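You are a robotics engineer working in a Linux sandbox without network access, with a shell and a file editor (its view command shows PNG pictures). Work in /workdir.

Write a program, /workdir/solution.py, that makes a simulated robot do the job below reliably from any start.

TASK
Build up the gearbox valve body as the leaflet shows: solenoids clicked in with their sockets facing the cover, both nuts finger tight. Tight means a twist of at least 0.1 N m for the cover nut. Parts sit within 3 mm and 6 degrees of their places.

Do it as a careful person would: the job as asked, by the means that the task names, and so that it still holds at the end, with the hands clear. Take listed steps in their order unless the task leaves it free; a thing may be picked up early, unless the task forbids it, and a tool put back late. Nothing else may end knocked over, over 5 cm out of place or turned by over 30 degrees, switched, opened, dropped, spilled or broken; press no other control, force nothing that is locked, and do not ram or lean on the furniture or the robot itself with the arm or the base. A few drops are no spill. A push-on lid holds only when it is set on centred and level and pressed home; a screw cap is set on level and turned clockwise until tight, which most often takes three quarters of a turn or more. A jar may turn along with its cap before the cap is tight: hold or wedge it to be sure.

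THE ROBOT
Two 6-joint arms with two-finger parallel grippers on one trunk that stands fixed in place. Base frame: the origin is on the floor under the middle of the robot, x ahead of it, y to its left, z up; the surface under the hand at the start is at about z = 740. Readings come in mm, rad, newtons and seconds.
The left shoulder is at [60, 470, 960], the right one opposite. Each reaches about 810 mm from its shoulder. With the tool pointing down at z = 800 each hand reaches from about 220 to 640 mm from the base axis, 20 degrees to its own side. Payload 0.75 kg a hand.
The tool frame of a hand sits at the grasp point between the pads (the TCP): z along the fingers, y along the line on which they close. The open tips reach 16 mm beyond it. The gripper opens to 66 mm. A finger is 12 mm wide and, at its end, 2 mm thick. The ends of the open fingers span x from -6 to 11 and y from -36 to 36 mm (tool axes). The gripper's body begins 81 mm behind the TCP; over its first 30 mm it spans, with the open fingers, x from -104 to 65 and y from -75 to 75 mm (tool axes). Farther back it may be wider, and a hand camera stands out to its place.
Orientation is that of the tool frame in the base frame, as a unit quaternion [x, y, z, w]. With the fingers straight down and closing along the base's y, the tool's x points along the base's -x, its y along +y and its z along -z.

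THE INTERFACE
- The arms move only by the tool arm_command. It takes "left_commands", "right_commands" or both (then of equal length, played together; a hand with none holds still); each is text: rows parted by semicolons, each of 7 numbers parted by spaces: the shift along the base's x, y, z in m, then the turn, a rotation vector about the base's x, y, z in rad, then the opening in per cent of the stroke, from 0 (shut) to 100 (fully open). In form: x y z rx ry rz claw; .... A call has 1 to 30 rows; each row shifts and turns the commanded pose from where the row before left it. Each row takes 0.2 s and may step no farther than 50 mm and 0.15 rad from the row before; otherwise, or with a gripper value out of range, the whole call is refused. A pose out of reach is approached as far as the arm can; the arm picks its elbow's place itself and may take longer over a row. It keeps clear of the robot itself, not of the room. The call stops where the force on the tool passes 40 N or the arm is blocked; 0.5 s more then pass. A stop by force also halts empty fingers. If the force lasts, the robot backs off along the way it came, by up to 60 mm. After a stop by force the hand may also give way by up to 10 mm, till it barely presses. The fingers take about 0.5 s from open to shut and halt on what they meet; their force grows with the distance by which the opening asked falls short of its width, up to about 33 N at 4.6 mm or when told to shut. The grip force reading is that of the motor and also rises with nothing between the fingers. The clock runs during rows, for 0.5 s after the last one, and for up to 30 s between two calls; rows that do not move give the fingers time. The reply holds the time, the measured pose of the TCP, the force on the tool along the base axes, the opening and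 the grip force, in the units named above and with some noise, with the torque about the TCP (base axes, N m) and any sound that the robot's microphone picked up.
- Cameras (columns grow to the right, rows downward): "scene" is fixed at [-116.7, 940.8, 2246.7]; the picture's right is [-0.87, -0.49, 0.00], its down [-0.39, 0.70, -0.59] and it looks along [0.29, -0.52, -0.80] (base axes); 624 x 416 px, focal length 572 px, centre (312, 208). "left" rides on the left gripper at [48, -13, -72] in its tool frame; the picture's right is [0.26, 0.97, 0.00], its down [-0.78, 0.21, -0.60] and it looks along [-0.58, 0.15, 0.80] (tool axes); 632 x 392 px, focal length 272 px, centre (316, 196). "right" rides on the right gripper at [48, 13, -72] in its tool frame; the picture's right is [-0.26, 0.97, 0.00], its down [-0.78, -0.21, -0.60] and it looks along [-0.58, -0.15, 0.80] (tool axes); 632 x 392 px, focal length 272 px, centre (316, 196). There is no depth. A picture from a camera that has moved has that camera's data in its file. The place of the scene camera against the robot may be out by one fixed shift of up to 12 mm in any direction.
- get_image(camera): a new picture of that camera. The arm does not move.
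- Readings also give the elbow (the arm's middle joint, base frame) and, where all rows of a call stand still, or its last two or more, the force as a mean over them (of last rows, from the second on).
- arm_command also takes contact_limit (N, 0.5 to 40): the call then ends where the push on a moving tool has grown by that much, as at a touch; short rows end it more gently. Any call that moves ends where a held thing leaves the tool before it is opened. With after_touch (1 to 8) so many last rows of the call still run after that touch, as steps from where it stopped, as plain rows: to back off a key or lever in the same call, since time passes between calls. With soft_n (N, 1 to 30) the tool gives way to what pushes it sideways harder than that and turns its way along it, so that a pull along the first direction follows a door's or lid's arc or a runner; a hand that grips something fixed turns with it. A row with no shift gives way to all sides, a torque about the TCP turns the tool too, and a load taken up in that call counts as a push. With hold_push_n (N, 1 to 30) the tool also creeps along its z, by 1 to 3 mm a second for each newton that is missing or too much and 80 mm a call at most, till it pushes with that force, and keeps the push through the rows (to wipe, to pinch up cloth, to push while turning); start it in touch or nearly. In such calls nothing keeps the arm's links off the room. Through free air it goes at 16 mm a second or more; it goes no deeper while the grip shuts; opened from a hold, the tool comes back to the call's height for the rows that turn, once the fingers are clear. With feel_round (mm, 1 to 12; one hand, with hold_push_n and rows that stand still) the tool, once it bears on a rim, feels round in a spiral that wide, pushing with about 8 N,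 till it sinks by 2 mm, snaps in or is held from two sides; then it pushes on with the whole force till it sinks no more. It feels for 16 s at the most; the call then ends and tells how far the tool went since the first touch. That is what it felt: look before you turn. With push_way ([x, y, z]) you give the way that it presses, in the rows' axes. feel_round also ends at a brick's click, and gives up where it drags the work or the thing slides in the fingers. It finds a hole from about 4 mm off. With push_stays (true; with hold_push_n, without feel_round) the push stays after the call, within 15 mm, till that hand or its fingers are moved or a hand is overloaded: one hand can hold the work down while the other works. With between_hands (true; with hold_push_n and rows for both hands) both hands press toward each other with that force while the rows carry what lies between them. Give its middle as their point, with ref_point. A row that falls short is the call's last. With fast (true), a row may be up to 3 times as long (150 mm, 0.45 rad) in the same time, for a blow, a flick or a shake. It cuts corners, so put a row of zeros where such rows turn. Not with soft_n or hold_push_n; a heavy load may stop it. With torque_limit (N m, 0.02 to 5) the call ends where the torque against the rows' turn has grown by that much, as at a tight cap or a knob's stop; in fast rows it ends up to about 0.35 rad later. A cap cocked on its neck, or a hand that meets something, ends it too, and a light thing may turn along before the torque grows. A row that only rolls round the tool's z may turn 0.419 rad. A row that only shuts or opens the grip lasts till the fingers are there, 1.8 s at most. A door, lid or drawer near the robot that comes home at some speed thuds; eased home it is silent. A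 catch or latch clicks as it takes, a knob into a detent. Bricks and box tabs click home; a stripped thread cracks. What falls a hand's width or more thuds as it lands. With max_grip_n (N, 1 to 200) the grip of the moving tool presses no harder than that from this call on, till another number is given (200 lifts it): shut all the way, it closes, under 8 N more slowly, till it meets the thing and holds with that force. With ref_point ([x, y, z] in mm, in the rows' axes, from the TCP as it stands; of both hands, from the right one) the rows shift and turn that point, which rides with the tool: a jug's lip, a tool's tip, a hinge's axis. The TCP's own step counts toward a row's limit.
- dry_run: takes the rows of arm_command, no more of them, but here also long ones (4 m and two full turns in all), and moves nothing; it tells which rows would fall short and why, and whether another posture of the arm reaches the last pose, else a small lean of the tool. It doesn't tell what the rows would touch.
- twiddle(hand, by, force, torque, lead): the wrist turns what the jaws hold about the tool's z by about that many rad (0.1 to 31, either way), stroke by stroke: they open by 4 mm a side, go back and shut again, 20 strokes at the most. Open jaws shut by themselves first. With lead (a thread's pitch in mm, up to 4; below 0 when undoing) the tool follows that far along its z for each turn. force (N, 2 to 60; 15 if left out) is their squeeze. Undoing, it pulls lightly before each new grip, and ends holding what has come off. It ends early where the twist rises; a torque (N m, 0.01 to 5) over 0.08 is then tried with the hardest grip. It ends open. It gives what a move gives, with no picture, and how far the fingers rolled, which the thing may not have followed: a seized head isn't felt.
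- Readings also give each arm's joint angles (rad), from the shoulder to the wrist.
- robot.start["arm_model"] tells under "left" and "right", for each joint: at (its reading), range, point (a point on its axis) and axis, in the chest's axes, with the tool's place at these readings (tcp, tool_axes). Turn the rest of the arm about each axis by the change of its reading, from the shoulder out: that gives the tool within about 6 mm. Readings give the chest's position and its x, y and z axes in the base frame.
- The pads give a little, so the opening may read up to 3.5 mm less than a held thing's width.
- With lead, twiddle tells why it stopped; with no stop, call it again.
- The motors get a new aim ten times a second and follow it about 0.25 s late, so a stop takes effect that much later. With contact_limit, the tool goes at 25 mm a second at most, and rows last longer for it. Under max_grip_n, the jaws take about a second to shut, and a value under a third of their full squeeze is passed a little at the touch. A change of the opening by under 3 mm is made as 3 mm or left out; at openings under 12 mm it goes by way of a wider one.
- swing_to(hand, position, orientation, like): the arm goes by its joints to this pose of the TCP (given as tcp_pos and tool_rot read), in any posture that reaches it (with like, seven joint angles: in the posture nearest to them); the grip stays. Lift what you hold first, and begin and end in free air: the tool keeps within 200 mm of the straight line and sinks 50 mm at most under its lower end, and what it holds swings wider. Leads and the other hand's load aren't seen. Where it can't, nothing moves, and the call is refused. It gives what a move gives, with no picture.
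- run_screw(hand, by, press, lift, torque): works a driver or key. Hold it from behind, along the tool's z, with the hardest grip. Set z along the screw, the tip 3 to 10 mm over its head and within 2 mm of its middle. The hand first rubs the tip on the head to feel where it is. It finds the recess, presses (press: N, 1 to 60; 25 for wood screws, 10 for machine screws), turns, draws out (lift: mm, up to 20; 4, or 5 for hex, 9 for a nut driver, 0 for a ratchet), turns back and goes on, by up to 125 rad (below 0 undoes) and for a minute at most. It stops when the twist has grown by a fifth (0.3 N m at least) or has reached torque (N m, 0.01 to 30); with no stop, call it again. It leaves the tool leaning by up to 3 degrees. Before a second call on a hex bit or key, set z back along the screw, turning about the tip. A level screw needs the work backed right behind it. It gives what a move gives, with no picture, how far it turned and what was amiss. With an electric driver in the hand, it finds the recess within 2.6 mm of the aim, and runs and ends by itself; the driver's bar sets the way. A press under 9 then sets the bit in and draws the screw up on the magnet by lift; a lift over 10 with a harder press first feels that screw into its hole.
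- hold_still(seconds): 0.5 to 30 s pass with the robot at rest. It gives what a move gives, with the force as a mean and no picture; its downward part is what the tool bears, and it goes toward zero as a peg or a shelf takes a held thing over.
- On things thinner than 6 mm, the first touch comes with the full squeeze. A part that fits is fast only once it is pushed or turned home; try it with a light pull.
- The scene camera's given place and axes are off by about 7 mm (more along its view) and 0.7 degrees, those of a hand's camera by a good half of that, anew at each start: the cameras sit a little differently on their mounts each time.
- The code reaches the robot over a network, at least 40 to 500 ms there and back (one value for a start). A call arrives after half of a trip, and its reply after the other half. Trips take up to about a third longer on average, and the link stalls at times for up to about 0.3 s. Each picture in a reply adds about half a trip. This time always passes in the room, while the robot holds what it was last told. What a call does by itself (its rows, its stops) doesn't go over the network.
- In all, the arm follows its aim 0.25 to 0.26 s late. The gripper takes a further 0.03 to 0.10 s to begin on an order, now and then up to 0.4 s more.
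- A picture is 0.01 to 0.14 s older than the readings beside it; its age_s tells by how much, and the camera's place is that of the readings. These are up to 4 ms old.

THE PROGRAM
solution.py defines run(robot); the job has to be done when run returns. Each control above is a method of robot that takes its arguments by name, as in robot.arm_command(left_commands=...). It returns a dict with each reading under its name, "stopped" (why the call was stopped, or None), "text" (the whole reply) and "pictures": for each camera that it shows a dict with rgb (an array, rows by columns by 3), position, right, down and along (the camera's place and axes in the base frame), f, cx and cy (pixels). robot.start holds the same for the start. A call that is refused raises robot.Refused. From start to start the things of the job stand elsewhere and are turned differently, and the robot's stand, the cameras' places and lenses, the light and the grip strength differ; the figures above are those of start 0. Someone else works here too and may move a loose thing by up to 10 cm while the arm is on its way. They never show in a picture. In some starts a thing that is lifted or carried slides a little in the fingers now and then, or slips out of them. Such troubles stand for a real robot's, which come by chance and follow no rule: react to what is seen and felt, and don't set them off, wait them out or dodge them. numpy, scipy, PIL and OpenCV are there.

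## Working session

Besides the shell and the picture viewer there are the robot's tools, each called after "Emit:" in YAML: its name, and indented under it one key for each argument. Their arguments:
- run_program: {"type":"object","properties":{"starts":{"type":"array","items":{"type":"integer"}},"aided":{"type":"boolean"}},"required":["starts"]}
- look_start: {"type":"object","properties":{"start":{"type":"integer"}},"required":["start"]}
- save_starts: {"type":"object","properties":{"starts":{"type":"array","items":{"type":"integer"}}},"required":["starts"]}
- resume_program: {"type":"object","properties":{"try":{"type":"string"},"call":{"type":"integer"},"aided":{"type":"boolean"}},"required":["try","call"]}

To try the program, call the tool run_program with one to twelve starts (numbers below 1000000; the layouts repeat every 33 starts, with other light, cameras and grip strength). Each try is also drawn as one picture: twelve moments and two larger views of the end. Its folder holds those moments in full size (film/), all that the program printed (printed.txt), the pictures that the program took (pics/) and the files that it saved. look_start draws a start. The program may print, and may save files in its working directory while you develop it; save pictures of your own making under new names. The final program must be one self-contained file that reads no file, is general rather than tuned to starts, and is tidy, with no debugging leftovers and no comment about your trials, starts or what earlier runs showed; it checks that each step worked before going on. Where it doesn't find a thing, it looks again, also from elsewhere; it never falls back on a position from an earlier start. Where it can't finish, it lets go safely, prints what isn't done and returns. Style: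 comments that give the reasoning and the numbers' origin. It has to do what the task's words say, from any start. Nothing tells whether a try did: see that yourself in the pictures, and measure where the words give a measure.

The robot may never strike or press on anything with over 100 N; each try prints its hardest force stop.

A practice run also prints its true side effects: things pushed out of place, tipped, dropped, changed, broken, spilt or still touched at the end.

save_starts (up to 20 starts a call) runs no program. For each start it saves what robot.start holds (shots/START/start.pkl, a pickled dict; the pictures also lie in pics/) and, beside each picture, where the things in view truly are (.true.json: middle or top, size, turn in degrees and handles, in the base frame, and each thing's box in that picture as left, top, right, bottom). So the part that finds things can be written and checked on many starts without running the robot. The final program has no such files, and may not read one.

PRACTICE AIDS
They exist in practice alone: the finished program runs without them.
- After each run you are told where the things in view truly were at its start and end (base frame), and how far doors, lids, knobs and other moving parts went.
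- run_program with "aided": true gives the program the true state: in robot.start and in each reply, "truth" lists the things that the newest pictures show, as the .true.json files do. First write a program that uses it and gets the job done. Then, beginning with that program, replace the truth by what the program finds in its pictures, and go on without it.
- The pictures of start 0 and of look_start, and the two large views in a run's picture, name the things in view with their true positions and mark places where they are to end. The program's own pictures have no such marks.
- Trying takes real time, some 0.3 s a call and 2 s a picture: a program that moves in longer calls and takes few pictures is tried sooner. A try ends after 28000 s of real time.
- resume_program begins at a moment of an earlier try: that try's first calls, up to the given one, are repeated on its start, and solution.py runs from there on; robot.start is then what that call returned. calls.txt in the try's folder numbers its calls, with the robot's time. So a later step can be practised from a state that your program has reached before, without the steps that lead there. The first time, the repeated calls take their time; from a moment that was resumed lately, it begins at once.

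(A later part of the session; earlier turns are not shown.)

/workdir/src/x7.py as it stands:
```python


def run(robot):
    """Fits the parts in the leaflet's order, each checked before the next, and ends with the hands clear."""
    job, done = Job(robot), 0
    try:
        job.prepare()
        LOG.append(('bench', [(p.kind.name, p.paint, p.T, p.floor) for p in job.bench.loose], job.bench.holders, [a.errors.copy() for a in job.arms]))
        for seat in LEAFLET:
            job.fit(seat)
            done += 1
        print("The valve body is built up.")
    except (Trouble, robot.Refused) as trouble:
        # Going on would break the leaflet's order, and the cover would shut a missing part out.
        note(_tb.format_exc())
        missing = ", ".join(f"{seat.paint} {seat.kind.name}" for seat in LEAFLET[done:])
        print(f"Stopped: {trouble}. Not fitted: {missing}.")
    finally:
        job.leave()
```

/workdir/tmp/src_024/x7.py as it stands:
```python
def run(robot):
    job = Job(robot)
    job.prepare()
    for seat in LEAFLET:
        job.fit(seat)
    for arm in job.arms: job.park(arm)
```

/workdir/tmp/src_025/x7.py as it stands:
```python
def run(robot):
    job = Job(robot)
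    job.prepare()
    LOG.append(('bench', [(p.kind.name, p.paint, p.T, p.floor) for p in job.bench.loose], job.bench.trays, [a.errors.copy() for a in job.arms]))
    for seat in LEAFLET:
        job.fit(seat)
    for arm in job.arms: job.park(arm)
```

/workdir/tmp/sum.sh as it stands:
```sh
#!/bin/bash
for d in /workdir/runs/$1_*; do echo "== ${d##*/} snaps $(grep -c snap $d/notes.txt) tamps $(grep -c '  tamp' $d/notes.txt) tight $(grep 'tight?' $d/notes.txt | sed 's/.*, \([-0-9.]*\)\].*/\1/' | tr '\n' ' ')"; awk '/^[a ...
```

Emit:
run_program:
  starts: [3,4,6,8,9,10]

```text
start 3: the program ran to its end; ended at 626 s after 392 calls; force stops 0; side effects: none; picture: runs/046_start3/film.png
truly, at the start (base frame, mm): accumulator piston middle [646.0, -98.0, 752.0], turned -65.0 degrees; coil spring middle [396.0, -149.0, 762.0], turned -68.0 degrees; accumulator piston middle [556.0, -108.0, 752.0], turned -91.0 degrees; coil spring middle [415.0, -196.0, 762.0], turned -68.0 degrees; accumulator piston middle [501.0, -317.0, 752.0], turned -82.0 degrees; coil spring middle [377.0, -103.0, 762.0], turned -68.0 degrees; oil screen middle [325.0, -108.0, 766.0], turned -68.0 degrees; oil screen middle [340.0, -145.0, 766.0], turned -68.0 degrees; feed pipe middle [365.0, -207.0, 772.0], turned -68.0 degrees; accumulator cover middle [617.0, 391.0, 755.0], turned -97.0 degrees; shift solenoid middle [525.0, 393.0, 781.0], turned -127.0 degrees; shift solenoid middle [494.0, 354.0, 781.0], turned -127.0 degrees; shift solenoid middle [464.0, 314.0, 781.0], turned -127.0 degrees; shift solenoid middle [474.0, 432.0, 781.0], turned -127.0 degrees; shift solenoid middle [443.0, 393.0, 781.0], turned -127.0 degrees; shift solenoid middle [413.0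, 353.0, 781.0], turned -127.0 degrees
truly, at the end (base frame, mm): accumulator piston middle [646.0, -98.0, 752.0], turned -65.0 degrees; coil spring middle [459.0, 156.0, 797.0], turned -33.0 degrees; accumulator piston middle [556.0, -108.0, 752.0], turned -91.0 degrees; coil spring middle [414.0, -197.0, 762.0], turned -68.0 degrees; accumulator piston middle [458.0, 155.0, 788.0], turned -7.0 degrees; coil spring middle [376.0, -104.0, 762.0], turned -68.0 degrees; oil screen middle [493.0, 0.0, 788.0], turned -70.0 degrees; oil screen middle [493.0, -35.0, 788.0], turned -34.0 degrees; feed pipe middle [443.0, -18.0, 794.0], turned -90.0 degrees; accumulator cover middle [617.0, 391.0, 755.0], turned -97.0 degrees; shift solenoid middle [537.0, 17.0, 803.0], turned -86.0 degrees; shift solenoid middle [494.0, 354.0, 781.0], turned -128.0 degrees; shift solenoid middle [537.0, 59.0, 803.0], turned -90.0 degrees; shift solenoid middle [474.0, 432.0, 781.0], turned -128.0 degrees; shift solenoid middle [443.0, 393.0, 781.0], turned -128.0 degrees; shift solenoid middle [413.0, 353.0, 781.0], turned -128.0 degrees
solenoid blue ok
solenoid green ok
screen black ok
screen black ok
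pipe brass ok
piston grey ok
spring red ok

start 4: the program ran to its end; ended at 913 s after 534 calls; force stops 0; side effects: none; picture: runs/046_start4/film.png
truly, at the start (base frame, mm): accumulator piston middle [568.0, -94.0, 752.0], turned -61.0 degrees; coil spring middle [405.0, -158.0, 762.0], turned -113.0 degrees; accumulator piston middle [511.0, -208.0, 752.0], turned -98.0 degrees; coil spring middle [385.0, -204.0, 762.0], turned -113.0 degrees; accumulator piston middle [634.0, -309.0, 752.0], turned -73.0 degrees; coil spring middle [424.0, -112.0, 762.0], turned -113.0 degrees; oil screen middle [384.0, -78.0, 766.0], turned -113.0 degrees; oil screen middle [368.0, -115.0, 766.0], turned -113.0 degrees; feed pipe middle [342.0, -177.0, 772.0], turned -113.0 degrees; accumulator cover middle [647.0, 368.0, 755.0], turned -69.0 degrees; shift solenoid middle [473.0, 425.0, 781.0], turned -90.0 degrees; shift solenoid middle [473.0, 375.0, 781.0], turned -90.0 degrees; shift solenoid middle [473.0, 325.0, 781.0], turned -90.0 degrees; shift solenoid middle [409.0, 424.0, 781.0], turned -90.0 degrees; shift solenoid middle [409.0, 374.0, 781.0], turned -90.0 degrees; shift solenoid middle [409.0, 324.0, 781.0], turned -90.0 degrees
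truly, at the end (base frame, mm): accumulator piston middle [568.0, -94.0, 752.0], turned -61.0 degrees; coil spring middle [458.0, 154.0, 797.0], turned -76.0 degrees; accumulator piston middle [511.0, -208.0, 752.0], turned -98.0 degrees; coil spring middle [384.0, -202.0, 762.0], turned -113.0 degrees; accumulator piston middle [458.0, 155.0, 788.0], turned -13.0 degrees; coil spring middle [424.0, -110.0, 762.0], turned -113.0 degrees; oil screen middle [493.0, 0.0, 788.0], turned -81.0 degrees; oil screen middle [493.0, -35.0, 788.0], turned 178.0 degrees; feed pipe middle [443.0, -18.0, 794.0], turned 90.0 degrees; accumulator cover middle [647.0, 368.0, 755.0], turned -69.0 degrees; shift solenoid middle [537.0, 17.0, 803.0], turned -90.0 degrees; shift solenoid middle [473.0, 375.0, 781.0], turned -90.0 degrees; shift solenoid middle [537.0, 59.0, 803.0], turned -90.0 degrees; shift solenoid middle [409.0, 424.0, 781.0], turned -90.0 degrees; shift solenoid middle [409.0, 374.0, 781.0], turned -90.0 degrees; shift solenoid middle [409.0, 324.0, 781.0], turned -90.0 degrees
solenoid blue ok
solenoid green ok
screen black ok
screen black ok
pipe brass ok
piston grey ok
spring red ok

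start 6: the program ran to its end; ended at 809 s after 456 calls; force stops 0; side effects: none; picture: runs/046_start6/film.png
truly, at the start (base frame, mm): accumulator piston middle [560.0, -111.0, 752.0], turned -118.0 degrees; coil spring middle [387.0, -187.0, 762.0], turned -86.0 degrees; accumulator piston middle [634.0, -118.0, 752.0], turned -125.0 degrees; coil spring middle [391.0, -236.0, 762.0], turned -86.0 degrees; accumulator piston middle [523.0, -323.0, 752.0], turned -88.0 degrees; coil spring middle [383.0, -137.0, 762.0], turned -86.0 degrees; oil screen middle [332.0, -125.0, 766.0], turned -86.0 degrees; oil screen middle [335.0, -165.0, 766.0], turned -86.0 degrees; feed pipe middle [340.0, -232.0, 772.0], turned -86.0 degrees; accumulator cover middle [548.0, 426.0, 755.0], turned -100.0 degrees; shift solenoid middle [397.0, 416.0, 781.0], turned -83.0 degrees; shift solenoid middle [403.0, 366.0, 781.0], turned -83.0 degrees; shift solenoid middle [410.0, 317.0, 781.0], turned -83.0 degrees; shift solenoid middle [334.0, 408.0, 781.0], turned -83.0 degrees; shift solenoid middle [340.0, 358.0, 781.0], turned -83.0 degrees; shift solenoid middle [346.0, 309.0, 781.0], turned -83.0 degrees
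truly, at the end (base frame, mm): accumulator piston middle [560.0, -111.0, 752.0], turned -118.0 degrees; coil spring middle [458.0, 154.0, 797.0], turned -38.0 degrees; accumulator piston middle [634.0, -118.0, 752.0], turned -125.0 degrees; coil spring middle [390.0, -234.0, 762.0], turned -85.0 degrees; accumulator piston middle [458.0, 155.0, 788.0], turned -26.0 degrees; coil spring middle [381.0, -134.0, 762.0], turned -85.0 degrees; oil screen middle [493.0, 0.0, 788.0], turned -77.0 degrees; oil screen middle [493.0, -35.0, 788.0], turned -148.0 degrees; feed pipe middle [443.0, -18.0, 794.0], turned 90.0 degrees; accumulator cover middle [548.0, 426.0, 755.0], turned -100.0 degrees; shift solenoid middle [397.0, 416.0, 781.0], turned -83.0 degrees; shift solenoid middle [537.0, 17.0, 803.0], turned -89.0 degrees; shift solenoid middle [537.0, 59.0, 803.0], turned -90.0 degrees; shift solenoid middle [333.0, 408.0, 781.0], turned -83.0 degrees; shift solenoid middle [339.0, 359.0, 781.0], turned -83.0 degrees; shift solenoid middle [345.0, 309.0, 781.0], turned -83.0 degrees
solenoid blue ok
solenoid green ok
screen black ok
screen black ok
pipe brass ok
piston grey ok
spring red ok

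start 8: the program ran to its end; ended at 738 s after 500 calls; force stops 0; side effects: none; picture: runs/046_start8/film.png
truly, at the start (base frame, mm): accumulator piston middle [567.0, -92.0, 752.0], turned -78.0 degrees; coil spring middle [399.0, -255.0, 762.0], turned -126.0 degrees; accumulator piston middle [576.0, -226.0, 752.0], turned -85.0 degrees; coil spring middle [369.0, -295.0, 762.0], turned -126.0 degrees; accumulator piston middle [537.0, -159.0, 752.0], turned -52.0 degrees; coil spring middle [428.0, -214.0, 762.0], turned -126.0 degrees; oil screen middle [396.0, -173.0, 766.0], turned -126.0 degrees; oil screen middle [373.0, -205.0, 766.0], turned -126.0 degrees; feed pipe middle [333.0, -259.0, 772.0], turned -126.0 degrees; accumulator cover middle [657.0, 326.0, 755.0], turned -98.0 degrees; shift solenoid middle [481.0, 386.0, 781.0], turned -107.0 degrees; shift solenoid middle [466.0, 339.0, 781.0], turned -107.0 degrees; shift solenoid middle [434.0, 453.0, 781.0], turned -107.0 degrees; shift solenoid middle [420.0, 405.0, 781.0], turned -107.0 degrees; shift solenoid middle [405.0, 357.0, 781.0], turned -107.0 degrees; cover nut middle [504.0, -233.0, 746.0], turned -92.0 degrees
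truly, at the end (base frame, mm): accumulator piston middle [567.0, -92.0, 752.0], turned -78.0 degrees; coil spring middle [458.0, 154.0, 797.0], turned -86.0 degrees; accumulator piston middle [576.0, -226.0, 752.0], turned -85.0 degrees; coil spring middle [368.0, -295.0, 762.0], turned -126.0 degrees; accumulator piston middle [458.0, 155.0, 788.0], turned 12.0 degrees; coil spring middle [427.0, -215.0, 762.0], turned -126.0 degrees; oil screen middle [493.0, 0.0, 788.0], turned -79.0 degrees; oil screen middle [493.0, -35.0, 788.0], turned -60.0 degrees; feed pipe middle [443.0, -18.0, 794.0], turned -90.0 degrees; accumulator cover middle [657.0, 326.0, 755.0], turned -98.0 degrees; shift solenoid middle [537.0, 17.0, 803.0], turned -90.0 degrees; shift solenoid middle [479.0, 387.0, 781.0], turned -106.0 degrees; shift solenoid middle [537.0, 59.0, 803.0], turned -90.0 degrees; shift solenoid middle [432.0, 453.0, 781.0], turned -106.0 degrees; shift solenoid middle [418.0, 405.0, 781.0], turned -106.0 degrees; shift solenoid middle [404.0, 357.0, 781.0], turned -106.0 degrees
solenoid blue ok
solenoid green ok
screen black ok
screen black ok
pipe brass ok
piston grey ok
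spring red ok

start 9: the program ran to its end; ended at 934 s after 533 calls; force stops 0; side effects: none; picture: runs/046_start9/film.png
truly, at the start (base frame, mm): accumulator piston middle [609.0, -117.0, 752.0], turned -119.0 degrees; coil spring middle [491.0, -237.0, 762.0], turned -81.0 degrees; accumulator piston middle [585.0, -234.0, 752.0], turned -88.0 degrees; coil spring middle [499.0, -286.0, 762.0], turned -81.0 degrees; accumulator piston middle [573.0, -329.0, 752.0], turned -125.0 degrees; coil spring middle [483.0, -188.0, 762.0], turned -81.0 degrees; oil screen middle [431.0, -181.0, 766.0], turned -81.0 degrees; oil screen middle [438.0, -221.0, 766.0], turned -81.0 degrees; feed pipe middle [449.0, -287.0, 772.0], turned -81.0 degrees; accumulator cover middle [643.0, 373.0, 755.0], turned -119.0 degrees; shift solenoid middle [455.0, 403.0, 781.0], turned -117.0 degrees; shift solenoid middle [433.0, 358.0, 781.0], turned -117.0 degrees; shift solenoid middle [410.0, 313.0, 781.0], turned -117.0 degrees; shift solenoid middle [398.0, 431.0, 781.0], turned -117.0 degrees; shift solenoid middle [376.0, 387.0, 781.0], turned -117.0 degrees; shift solenoid middle [353.0, 342.0, 781.0], turned -117.0 degrees
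truly, at the end (base frame, mm): coil spring middle [458.0, 157.0, 797.0], turned -33.0 degrees; accumulator piston middle [585.0, -234.0, 752.0], turned -88.0 degrees; coil spring middle [498.0, -287.0, 762.0], turned -80.0 degrees; accumulator piston middle [458.0, 155.0, 788.0], turned -64.0 degrees; coil spring middle [481.0, -188.0, 762.0], turned -80.0 degrees; oil screen middle [493.0, 0.0, 788.0], turned -119.0 degrees; oil screen middle [493.0, -34.0, 788.0], turned -120.0 degrees; feed pipe middle [443.0, -18.0, 794.0], turned 90.0 degrees; accumulator cover middle [643.0, 373.0, 755.0], turned -119.0 degrees; shift solenoid middle [537.0, 17.0, 803.0], turned -89.0 degrees; shift solenoid middle [431.0, 358.0, 781.0], turned -117.0 degrees; shift solenoid middle [537.0, 59.0, 803.0], turned -90.0 degrees; shift solenoid middle [396.0, 432.0, 781.0], turned -117.0 degrees; shift solenoid middle [374.0, 387.0, 781.0], turned -117.0 degrees; shift solenoid middle [352.0, 342.0, 781.0], turned -117.0 degrees; cover nut middle [613.0, -49.0, 746.0], turned -63.0 degrees
solenoid blue ok
solenoid green ok
screen black ok
screen black ok
pipe brass ok
piston grey ok
spring red ok

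start 10: the program ran to its end; ended at 1485 s after 792 calls; force stops 0; side effects: none; picture: runs/046_start10/film.png
truly, at the start (base frame, mm): accumulator piston middle [558.0, -140.0, 752.0], turned -55.0 degrees; coil spring middle [420.0, -241.0, 762.0], turned -96.0 degrees; accumulator piston middle [615.0, -86.0, 752.0], turned -64.0 degrees; coil spring middle [414.0, -291.0, 762.0], turned -96.0 degrees; accumulator piston middle [676.0, -293.0, 752.0], turned -78.0 degrees; coil spring middle [425.0, -192.0, 762.0], turned -96.0 degrees; oil screen middle [377.0, -171.0, 766.0], turned -96.0 degrees; oil screen middle [373.0, -211.0, 766.0], turned -96.0 degrees; feed pipe middle [365.0, -278.0, 772.0], turned -96.0 degrees; accumulator cover middle [593.0, 395.0, 755.0], turned -122.0 degrees; shift solenoid middle [435.0, 441.0, 781.0], turned -83.0 degrees; shift solenoid middle [441.0, 391.0, 781.0], turned -83.0 degrees; shift solenoid middle [447.0, 342.0, 781.0], turned -83.0 degrees; shift solenoid middle [371.0, 433.0, 781.0], turned -83.0 degrees; shift solenoid middle [377.0, 383.0, 781.0], turned -83.0 degrees; shift solenoid middle [384.0, 334.0, 781.0], turned -83.0 degrees
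truly, at the end (base frame, mm): accumulator piston middle [558.0, -140.0, 752.0], turned -55.0 degrees; coil spring middle [420.0, -241.0, 762.0], turned -96.0 degrees; accumulator piston middle [615.0, -86.0, 752.0], turned -64.0 degrees; coil spring middle [414.0, -291.0, 762.0], turned -96.0 degrees; accumulator piston middle [676.0, -293.0, 752.0], turned -78.0 degrees; coil spring middle [425.0, -192.0, 762.0], turned -96.0 degrees; oil screen middle [377.0, -171.0, 766.0], turned -96.0 degrees; oil screen middle [373.0, -211.0, 766.0], turned -96.0 degrees; feed pipe middle [365.0, -278.0, 772.0], turned -96.0 degrees; accumulator cover middle [593.0, 395.0, 755.0], turned -122.0 degrees; shift solenoid middle [537.0, 17.0, 803.0], turned -90.0 degrees; shift solenoid middle [440.0, 391.0, 781.0], turned -83.0 degrees; shift solenoid middle [521.0, 47.0, 804.0], turned -59.0 degrees; shift solenoid middle [371.0, 433.0, 781.0], turned -83.0 degrees; shift solenoid middle [377.0, 383.0, 781.0], turned -83.0 degrees; shift solenoid middle [384.0, 334.0, 781.0], turned -83.0 degrees
solenoid blue ok
solenoid green none was found within reach
```

```bash
cd /workdir; cp tmp/solution_037.py solution.py; cd runs; grep -c FUMBLE 046_*/notes.txt; ../tmp/sum.sh 046 | grep -v fumbled; sed -n '/^solenoid green/,$p' 046_start10/notes.txt | sed -n '/FUMBLE/,$p' | grep -v "body" | cut -c1-170 | head -14
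```

```text
046_start10/notes.txt:2
046_start3/notes.txt:6
046_start4/notes.txt:6
046_start6/notes.txt:6
046_start8/notes.txt:6
046_start9/notes.txt:6
== 046_start10 snaps 1 tamps 0 tight 
== 046_start3 snaps 2 tamps 3 tight 
    screen black left [ ASTRAY it has shifted too far in the fingers
== 046_start4 snaps 2 tamps 2 tight 
    screen black right [ ASTRAY it is not to be seen in its place
    screen black right stop ASTRAY the fingers closed at 0 mm
== 046_start6 snaps 2 tamps 2 tight 
    piston grey right stop ASTRAY it is no longer where it was
== 046_start8 snaps 2 tamps 2 tight 
== 046_start9 snaps 2 tamps 1 tight 
    solenoid green left [ ASTRAY its socket faces aside
    screen black right [ ASTRAY it slipped out of the fingers
FUMBLE solenoid in 236.95 [ 17.11 -11.13   0.  ] [-5.6  7.8 -0.8]
ASTRAY fumbled
    misfit 176 19 0.23 [0.07 0.09 0.08] [ -0.51  -0.09 -10.35  -0.49  -1.44  20.7 ] 1.33
    leaning 178 25 False
    misfit 180 21 0.21 [0.05 0.08 0.08] [-1.31 -0.76 11.9  -0.57 -2.07  0.61] 0.86
    leaning 182 25 False
search left [] 1
search left [] 1
search left [('sol', 'gre', 1, 0.26, 38, -34, 0, -123, False)] 1
search left [('sol', 'gre', 1, 0.26, 38, -34, 0, -123, False)] 1
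search left [('sol', 'gre', 1, 0.26, 38, -34, 0, -123, False)] 1
search left [('sol', 'gre', 2, 0.27, 30, -28, 0, -130, False), ('sol', 'gre', 1, 0.26, 38, -34, 0, -123, False)] 1
search left [('sol', 'gre', 2, 0.27, 30, -28, 0, -130, False), ('sol', 'gre', 1, 0.26, 38, -34, 0, -123, False)] 1
search left [('sol', 'gre', 2, 0.27, 30, -28, 0, -130, False), ('sol', 'gre', 1, 0.26, 38, -34, 0, -123, False)] 1
```

```bash
cd /workdir/tmp; cat final.py; python3 final.py; python3 unused.py; python3 -m py_compile final_solution.py; wc final_solution.py; awk 'length>120{print FILENAME": "FNR": "length}' final_solution.py; grep -n "note(\|LOG\|truth\|open(" final_solution.py
```

```text
"""Builds the final solution.py from src by taking the development lines out."""
import glob, re, ast
s = ''.join(open(f).read() for f in sorted(glob.glob('/workdir/src/[a-h]_*.py')) + ['/workdir/src/x7.py'])
s = '\n'.join(l for l in s.split('\n') if not re.match(r'\s*(note\(|say\(|say = lambda|LOG\.append\()', l))
def cut(a, b=''):
    global s
    assert s.count(a) == 1, (a, s.count(a)); s = s.replace(a, b)
cut(' dragged grip")', ' dragged")')
cut(', kind.grips[best] / [DEG, DEG, DEG, 1])', ')')
s, n = re.subn(r', np\.array\(\[np\.arcsin\(take.*', ')', s); assert n == 1
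s, n = re.subn(r',\n +np\.array\(\[SWINGS\[take.*', ')', s); assert n == 1
cut(' as trouble:\n                self.recover', ':\n                self.recover')
ast.parse(s)
open('/workdir/tmp/final_solution.py', 'w').write(s)
print(len(s.split('\n')), 'lines;', {w: sum(len(l) > w for l in s.split('\n')) for w in (120, 130, 140, 150)})
1962 lines; {120: 1, 130: 0, 140: 0, 150: 0}
unused local outline {'eye'}
unused def run
attrs never read set()
undefined top i
undefined top c
undefined top x
undefined top y
undefined top r
undefined top hole
undefined top paint
undefined top bore
undefined top stud
[]
  1961  14674 106028 final_solution.py
final_solution.py: 1715: 121
```

```bash
cd /workdir/tmp; diff solution_037.py final_solution.py
```

```text
181a182,188
> def slack(T, frame, point, shift, turn):
>     """The covariance of a thing at T that may shift and turn by so much along a frame's axes, about a point in it."""
>     A = np.kron(np.eye(2), frame[:3, :3])
>     A[:3, 3:] = np.cross(frame[:3, :3].T, T[:3, 3] - apply(frame, point)).T
>     return A @ spread(*shift, *turn) @ A.T
> 
> 
638c645,646
< # taken as neutral grey. The wood itself has a hue of 32 and a saturation of 0.42.
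---
> # taken as neutral grey. The wood itself has a hue of 32 and a saturation of 0.42. The mesh mirrors what it stands on,
> # so it has a second range for the wood.
642c650,651
<           "mesh": (34, 48, 0.42, 1, 0.15, 0.62), "grey": (0, 360, 0, 0.22, 0.6, 9), "white": (0, 360, 0, 0.22, 0.8, 9),
---
>           "mesh": ((34, 48, 0.42, 1, 0.15, 0.62), (28, 36, 0.6, 1, 0.15, 0.8)),
>           "grey": (0, 360, 0, 0.22, 0.6, 9), "white": (0, 360, 0, 0.22, 0.8, 9),
658,660c667,669
<         h0, h1, s0, s1, v0, v1 = PAINTS[paint]
<         view.masks[paint] = (((hue - h0) % 360 <= h1 - h0) & (saturation >= s0) & (saturation <= s1)
<                              & (value >= v0) & (value <= v1)).astype(np.float32)
---
>         masks = [((hue - h0) % 360 <= h1 - h0) & (saturation >= s0) & (saturation <= s1) & (value >= v0) & (value <= v1)
>                  for h0, h1, s0, s1, v0, v1 in np.atleast_2d(PAINTS[paint]).tolist()]
>         view.masks[paint] = np.any(masks, 0).astype(np.float32)
734a744
>     proof is the sureness that it takes to count as seen in its place.
738c748
<     push, span, fallen, inner, stands = 15.0, 4.0, (), np.eye(4), True
---
>     push, span, fallen, inner, stands, proof = 15.0, 4.0, (), np.eye(4), True, 0.4
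877a888
>     proof = 0.62  # an empty hole explains half of its short outline
1032a1044,1058
>         self.hole = None  # the seat in which it was found after a mishap
> 
>     def leans(self):
>         """Whether it has toppled with its foot still in a hole, where it jams at 6 to 45 degrees."""
>         return self.floor > TABLE and 0.7 < self.T[2, 2] < 0.995
> 
>     def stand(self):
>         """The seat that it stands in or on."""
>         return self.hole if self.leans() else Seat(self.kind, self.paint, self.T, self.floor)
> 
>     def leeway(self, aside, turn):
>         """The covariance of its pose if its top may be so far to the side, and turned by so much."""
>         if self.leans():
>             return self.hole.play(self.T, aside / self.kind.height)
>         return spread(aside, aside, 1.5, 0.004, 0.004, turn)
1050c1076,1080
<         return part.floor == self.floor and np.linalg.norm(gap(self.T, part.T)[:2]) < 4
---
>         return part.floor == self.floor and np.linalg.norm(gap(self.T, part.T)[:2]) < 4 and not part.leans()
> 
>     def play(self, T, lean):
>         """The covariance of a part at T that leans in this hole, give or take an angle; it pivots at the mouth."""
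>         return slack(T, np.eye(4), (*self.T[:2, 3], self.mouth), (1.5, 1.5, 4), (lean, lean, 0.2))
1189c1219
<     first, last = rz(taking[1][best]), rz((taking if dragged else leaving)[1][best])
---
>     first, last = rz(taking[1][best]), rz((taking if dragged or part.leans() else leaving)[1][best])
1221c1251
<     Its cost is that of the whole way.
---
>     Its cost is that of the whole way. A part that leans in a hole is first stood up in it.
1230a1261,1262
>     if any(map(Part.leans, parts)):
>         return cheapest(best(part, part, part.hole) for part in filter(Part.leans, parts))
1323,1329d1354
< def slack(T, hand, point, shift, turn):
<     """The covariance of a part at T that may shift and turn by so much along the hand's axes, about a point."""
<     A = np.kron(np.eye(2), hand[:3, :3])
<     A[:3, 3:] = np.cross(hand[:3, :3].T, T[:3, 3] - apply(hand, point)).T
<     return A @ spread(*shift, *turn) @ A.T
< 
< 
1403c1428
<     def view(self, arm, point, tilt):
---
>     def view(self, arm, point, tilt, distance=290):
1407c1432
<             T = arm.facing(point, pointing(0, tilt + more * DEG) @ rz(-15 * DEG * arm.side), 290, 75)
---
>             T = arm.facing(point, pointing(0, tilt + more * DEG) @ rz(-15 * DEG * arm.side), distance, 75)
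1489c1514
<         self.travel(arm, at(z=kind.depth + 22) @ part.T @ carry.first @ inv(carry.hold))
---
>         self.travel(arm, part.T @ at(z=kind.depth + 22) @ carry.first @ inv(carry.hold))
1496c1521
<             fit = shape.track(view, part.T, spread(doubt, doubt, 1.5, 0.004, 0.004, turn), part.floor)
---
>             fit = shape.track(view, part.T, part.leeway(doubt, turn), part.floor)
1506c1531,1532
<         part.kind, part.T = best[1], at(*best[2][:3, 3]) @ rz(heading(best[2] if kind.period else part.T))
---
>         _, part.kind, T = best
>         part.T = T if part.leans() else at(*T[:3, 3]) @ rz(heading(T if kind.period else part.T))
1512,1514c1538,1541
<         T, tips = part.T @ carry.first @ inv(carry.hold), (kind.pad, 0, 12)
<         self.guard(arm, arm.move(at(z=kind.depth + 4) @ T, 10))
<         arm.settle(at(z=kind.depth + 4) @ T, tips, 1.5, 3.0)
---
>         T, over = (part.T @ at(z=high) @ carry.first @ inv(carry.hold) for high in (0, kind.depth + 4))
>         tips = (kind.pad, 0, 12)
>         self.guard(arm, arm.move(over, 10))
>         arm.settle(over, tips, 1.5, 3.0)
1533a1561,1562
>         if carry.dragged or part.leans():
>             return
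1536,1537d1564
<         if carry.dragged:
<             return
1582a1610,1627
>     def straighten(self, carry):
>         """Turns a leaning part upright about the mouth of its hole, so that the foot stays in, and slides it down."""
>         arm, part, seat = carry.arm, carry.part, carry.seat
>         self.check_hold(arm, arm.look())
>         T = arm.tool() @ arm.hold
>         length = (T[2, 3] - seat.mouth) / T[2, 2]
>         mouth = apply(T, (0, 0, -length))  # a loose holder may have shifted
>         home = pose(seat.T[:3, :3], np.r_[mouth[:2], seat.T[2, 3]])
>         T, high = home @ carry.last @ inv(arm.hold), max(0, seat.mouth + length - seat.T[2, 3] - 2)
>         self.guard(arm, arm.move(at(z=high) @ T, 5))
>         arm.settle(at(z=high) @ T, arm.foot(), 1.5, 2.5)
>         went = arm.slide(T, high, 0, mouth, 10)
>         part.T, off = seat.T, gap(T, arm.tool())[:3]
>         if went or off[2] < high - 4:
>             self.let_go(arm, at(*off) @ home, seat.floor)
>         else:  # the foot has come out after all
>             self.insert(carry, False)
> 
1655c1700,1719
<         return at(*fit.T[:3, 3]) @ rz(heading(fit.T if kind.period else T)) if max(sure) > 0.4 + 0.1 * dropped else None
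---
>         if max(sure) < kind.proof + 0.1 * dropped:
>             return None
>         return at(*fit.T[:3, 3]) @ rz(heading(fit.T if kind.period else T))
> 
>     def find_leaning(self, arm, part, seat, default):
>         """The pose of the part if it has toppled with its foot in the seat's hole, else the default."""
>         kind, mouth = seat.kind, at(*seat.T[:2, 3], seat.mouth)
>         # Only a tall part topples like that. The picture has to take in a top that leans towards the robot.
>         view = kind.height > 1.5 * kind.width and self.view(arm, apply(mouth, (-25, 0, kind.height - 15)), 0, 180)
>         best = (25, default)
>         for azimuth, tilt in itertools.product(AROUND, (14 * DEG, 26 * DEG)) if view else ():
>             # With 2 mm of play, a foot that is 8 mm deep jams at about 25 degrees.
>             T = mouth @ rz(azimuth) @ ry(tilt) @ rz(heading(seat.T) - azimuth) @ at(z=kind.height - 8)
>             fit = kind.track(view, T, seat.play(T, 0.1), seat.floor)
>             neighbour = self.bench.clearance(apply(fit.T, [(0, 0, -10)]), part)[0] < 3
>             doubted = any(map(Part(kind, part.paint, fit.T, seat.floor).matches, filter(Part.leans, self.bench.doubted)))
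>             # Seen end on, one ring passes for another; the true pose explains the most edges.
>             if kind.sureness(view, part.paint, fit) > 0.58 and fit.hits > best[0] and not neighbour and not doubted:
>                 best = fit.hits, fit.T
>         return best[1]
1689c1753,1755
<             high = gap(seat.T, T)[2]
---
>             high, turn = gap(seat.T, T)[[2, 5]]
>             if kind is SOLENOID and abs(turn) > 4 * DEG:  # 6 degrees are allowed, and sight tells them to about 2
>                 raise Trouble("its socket faces aside")
1764a1831,1832
>         elif carry.part.leans():
>             self.straighten(carry)
1775,1776c1843,1844
<         start = Seat(part.kind, part.paint, part.T, part.floor)
<         self.bench.shunned.append(start.T @ carry.first @ inv(carry.hold))
---
>         start = part.stand()
>         self.bench.shunned.append(part.T @ carry.first @ inv(carry.hold))
1787a1856,1857
>                 if T is None or np.linalg.norm(gap(place.T, T)[:2]) > 3:
>                     T = self.find_leaning(arm, part, place, T)
1789c1859
<                     part.kind, part.T, part.floor = place.kind, T, place.floor
---
>                     part.kind, part.T, part.floor, part.hole = place.kind, T, place.floor, place
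1802c1872,1875
<         """The next carry for the seat. A part that is on its way comes first and a fallen one last."""
---
>         """The next carry for the seat.
> 
>         A part that is on its way, or in the way on the body, comes first; one that has fallen elsewhere comes last.
>         """
1807,1809c1880,1887
<             for some in filter(None, ([part for part in standing if part.stops], standing)):
<                 carry = plan(bench, self.arms, some, seat)
<                 if carry.cost < HOPELESS_COST:
---
>             fallen = [part for part in parts if part.kind is not seat.kind]
>             begun = [part for part in standing if part.stops or part.leans() or part.floor >= 0]
>             for some in filter(None, (begun, [part for part in fallen if part.floor >= 0], standing, fallen)):
>                 if some[0] in standing:
>                     carry = plan(bench, self.arms, some, seat)
>                 else:
>                     carry = cheapest(carry for part in some for carry in turnovers(bench, self.arms, part, seat))
>                 if carry and carry.cost < HOPELESS_COST:
1811,1814d1888
<             carry = cheapest(carry for part in parts if part not in standing
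<                              for carry in turnovers(bench, self.arms, part, seat))
<             if carry and carry.cost < HOPELESS_COST:
<                 return carry
1835c1909
<                     arm.snapped, standing = False, part.kind is seat.kind
---
>                     arm.snapped, standing = False, part.kind is seat.kind and not part.leans()
```

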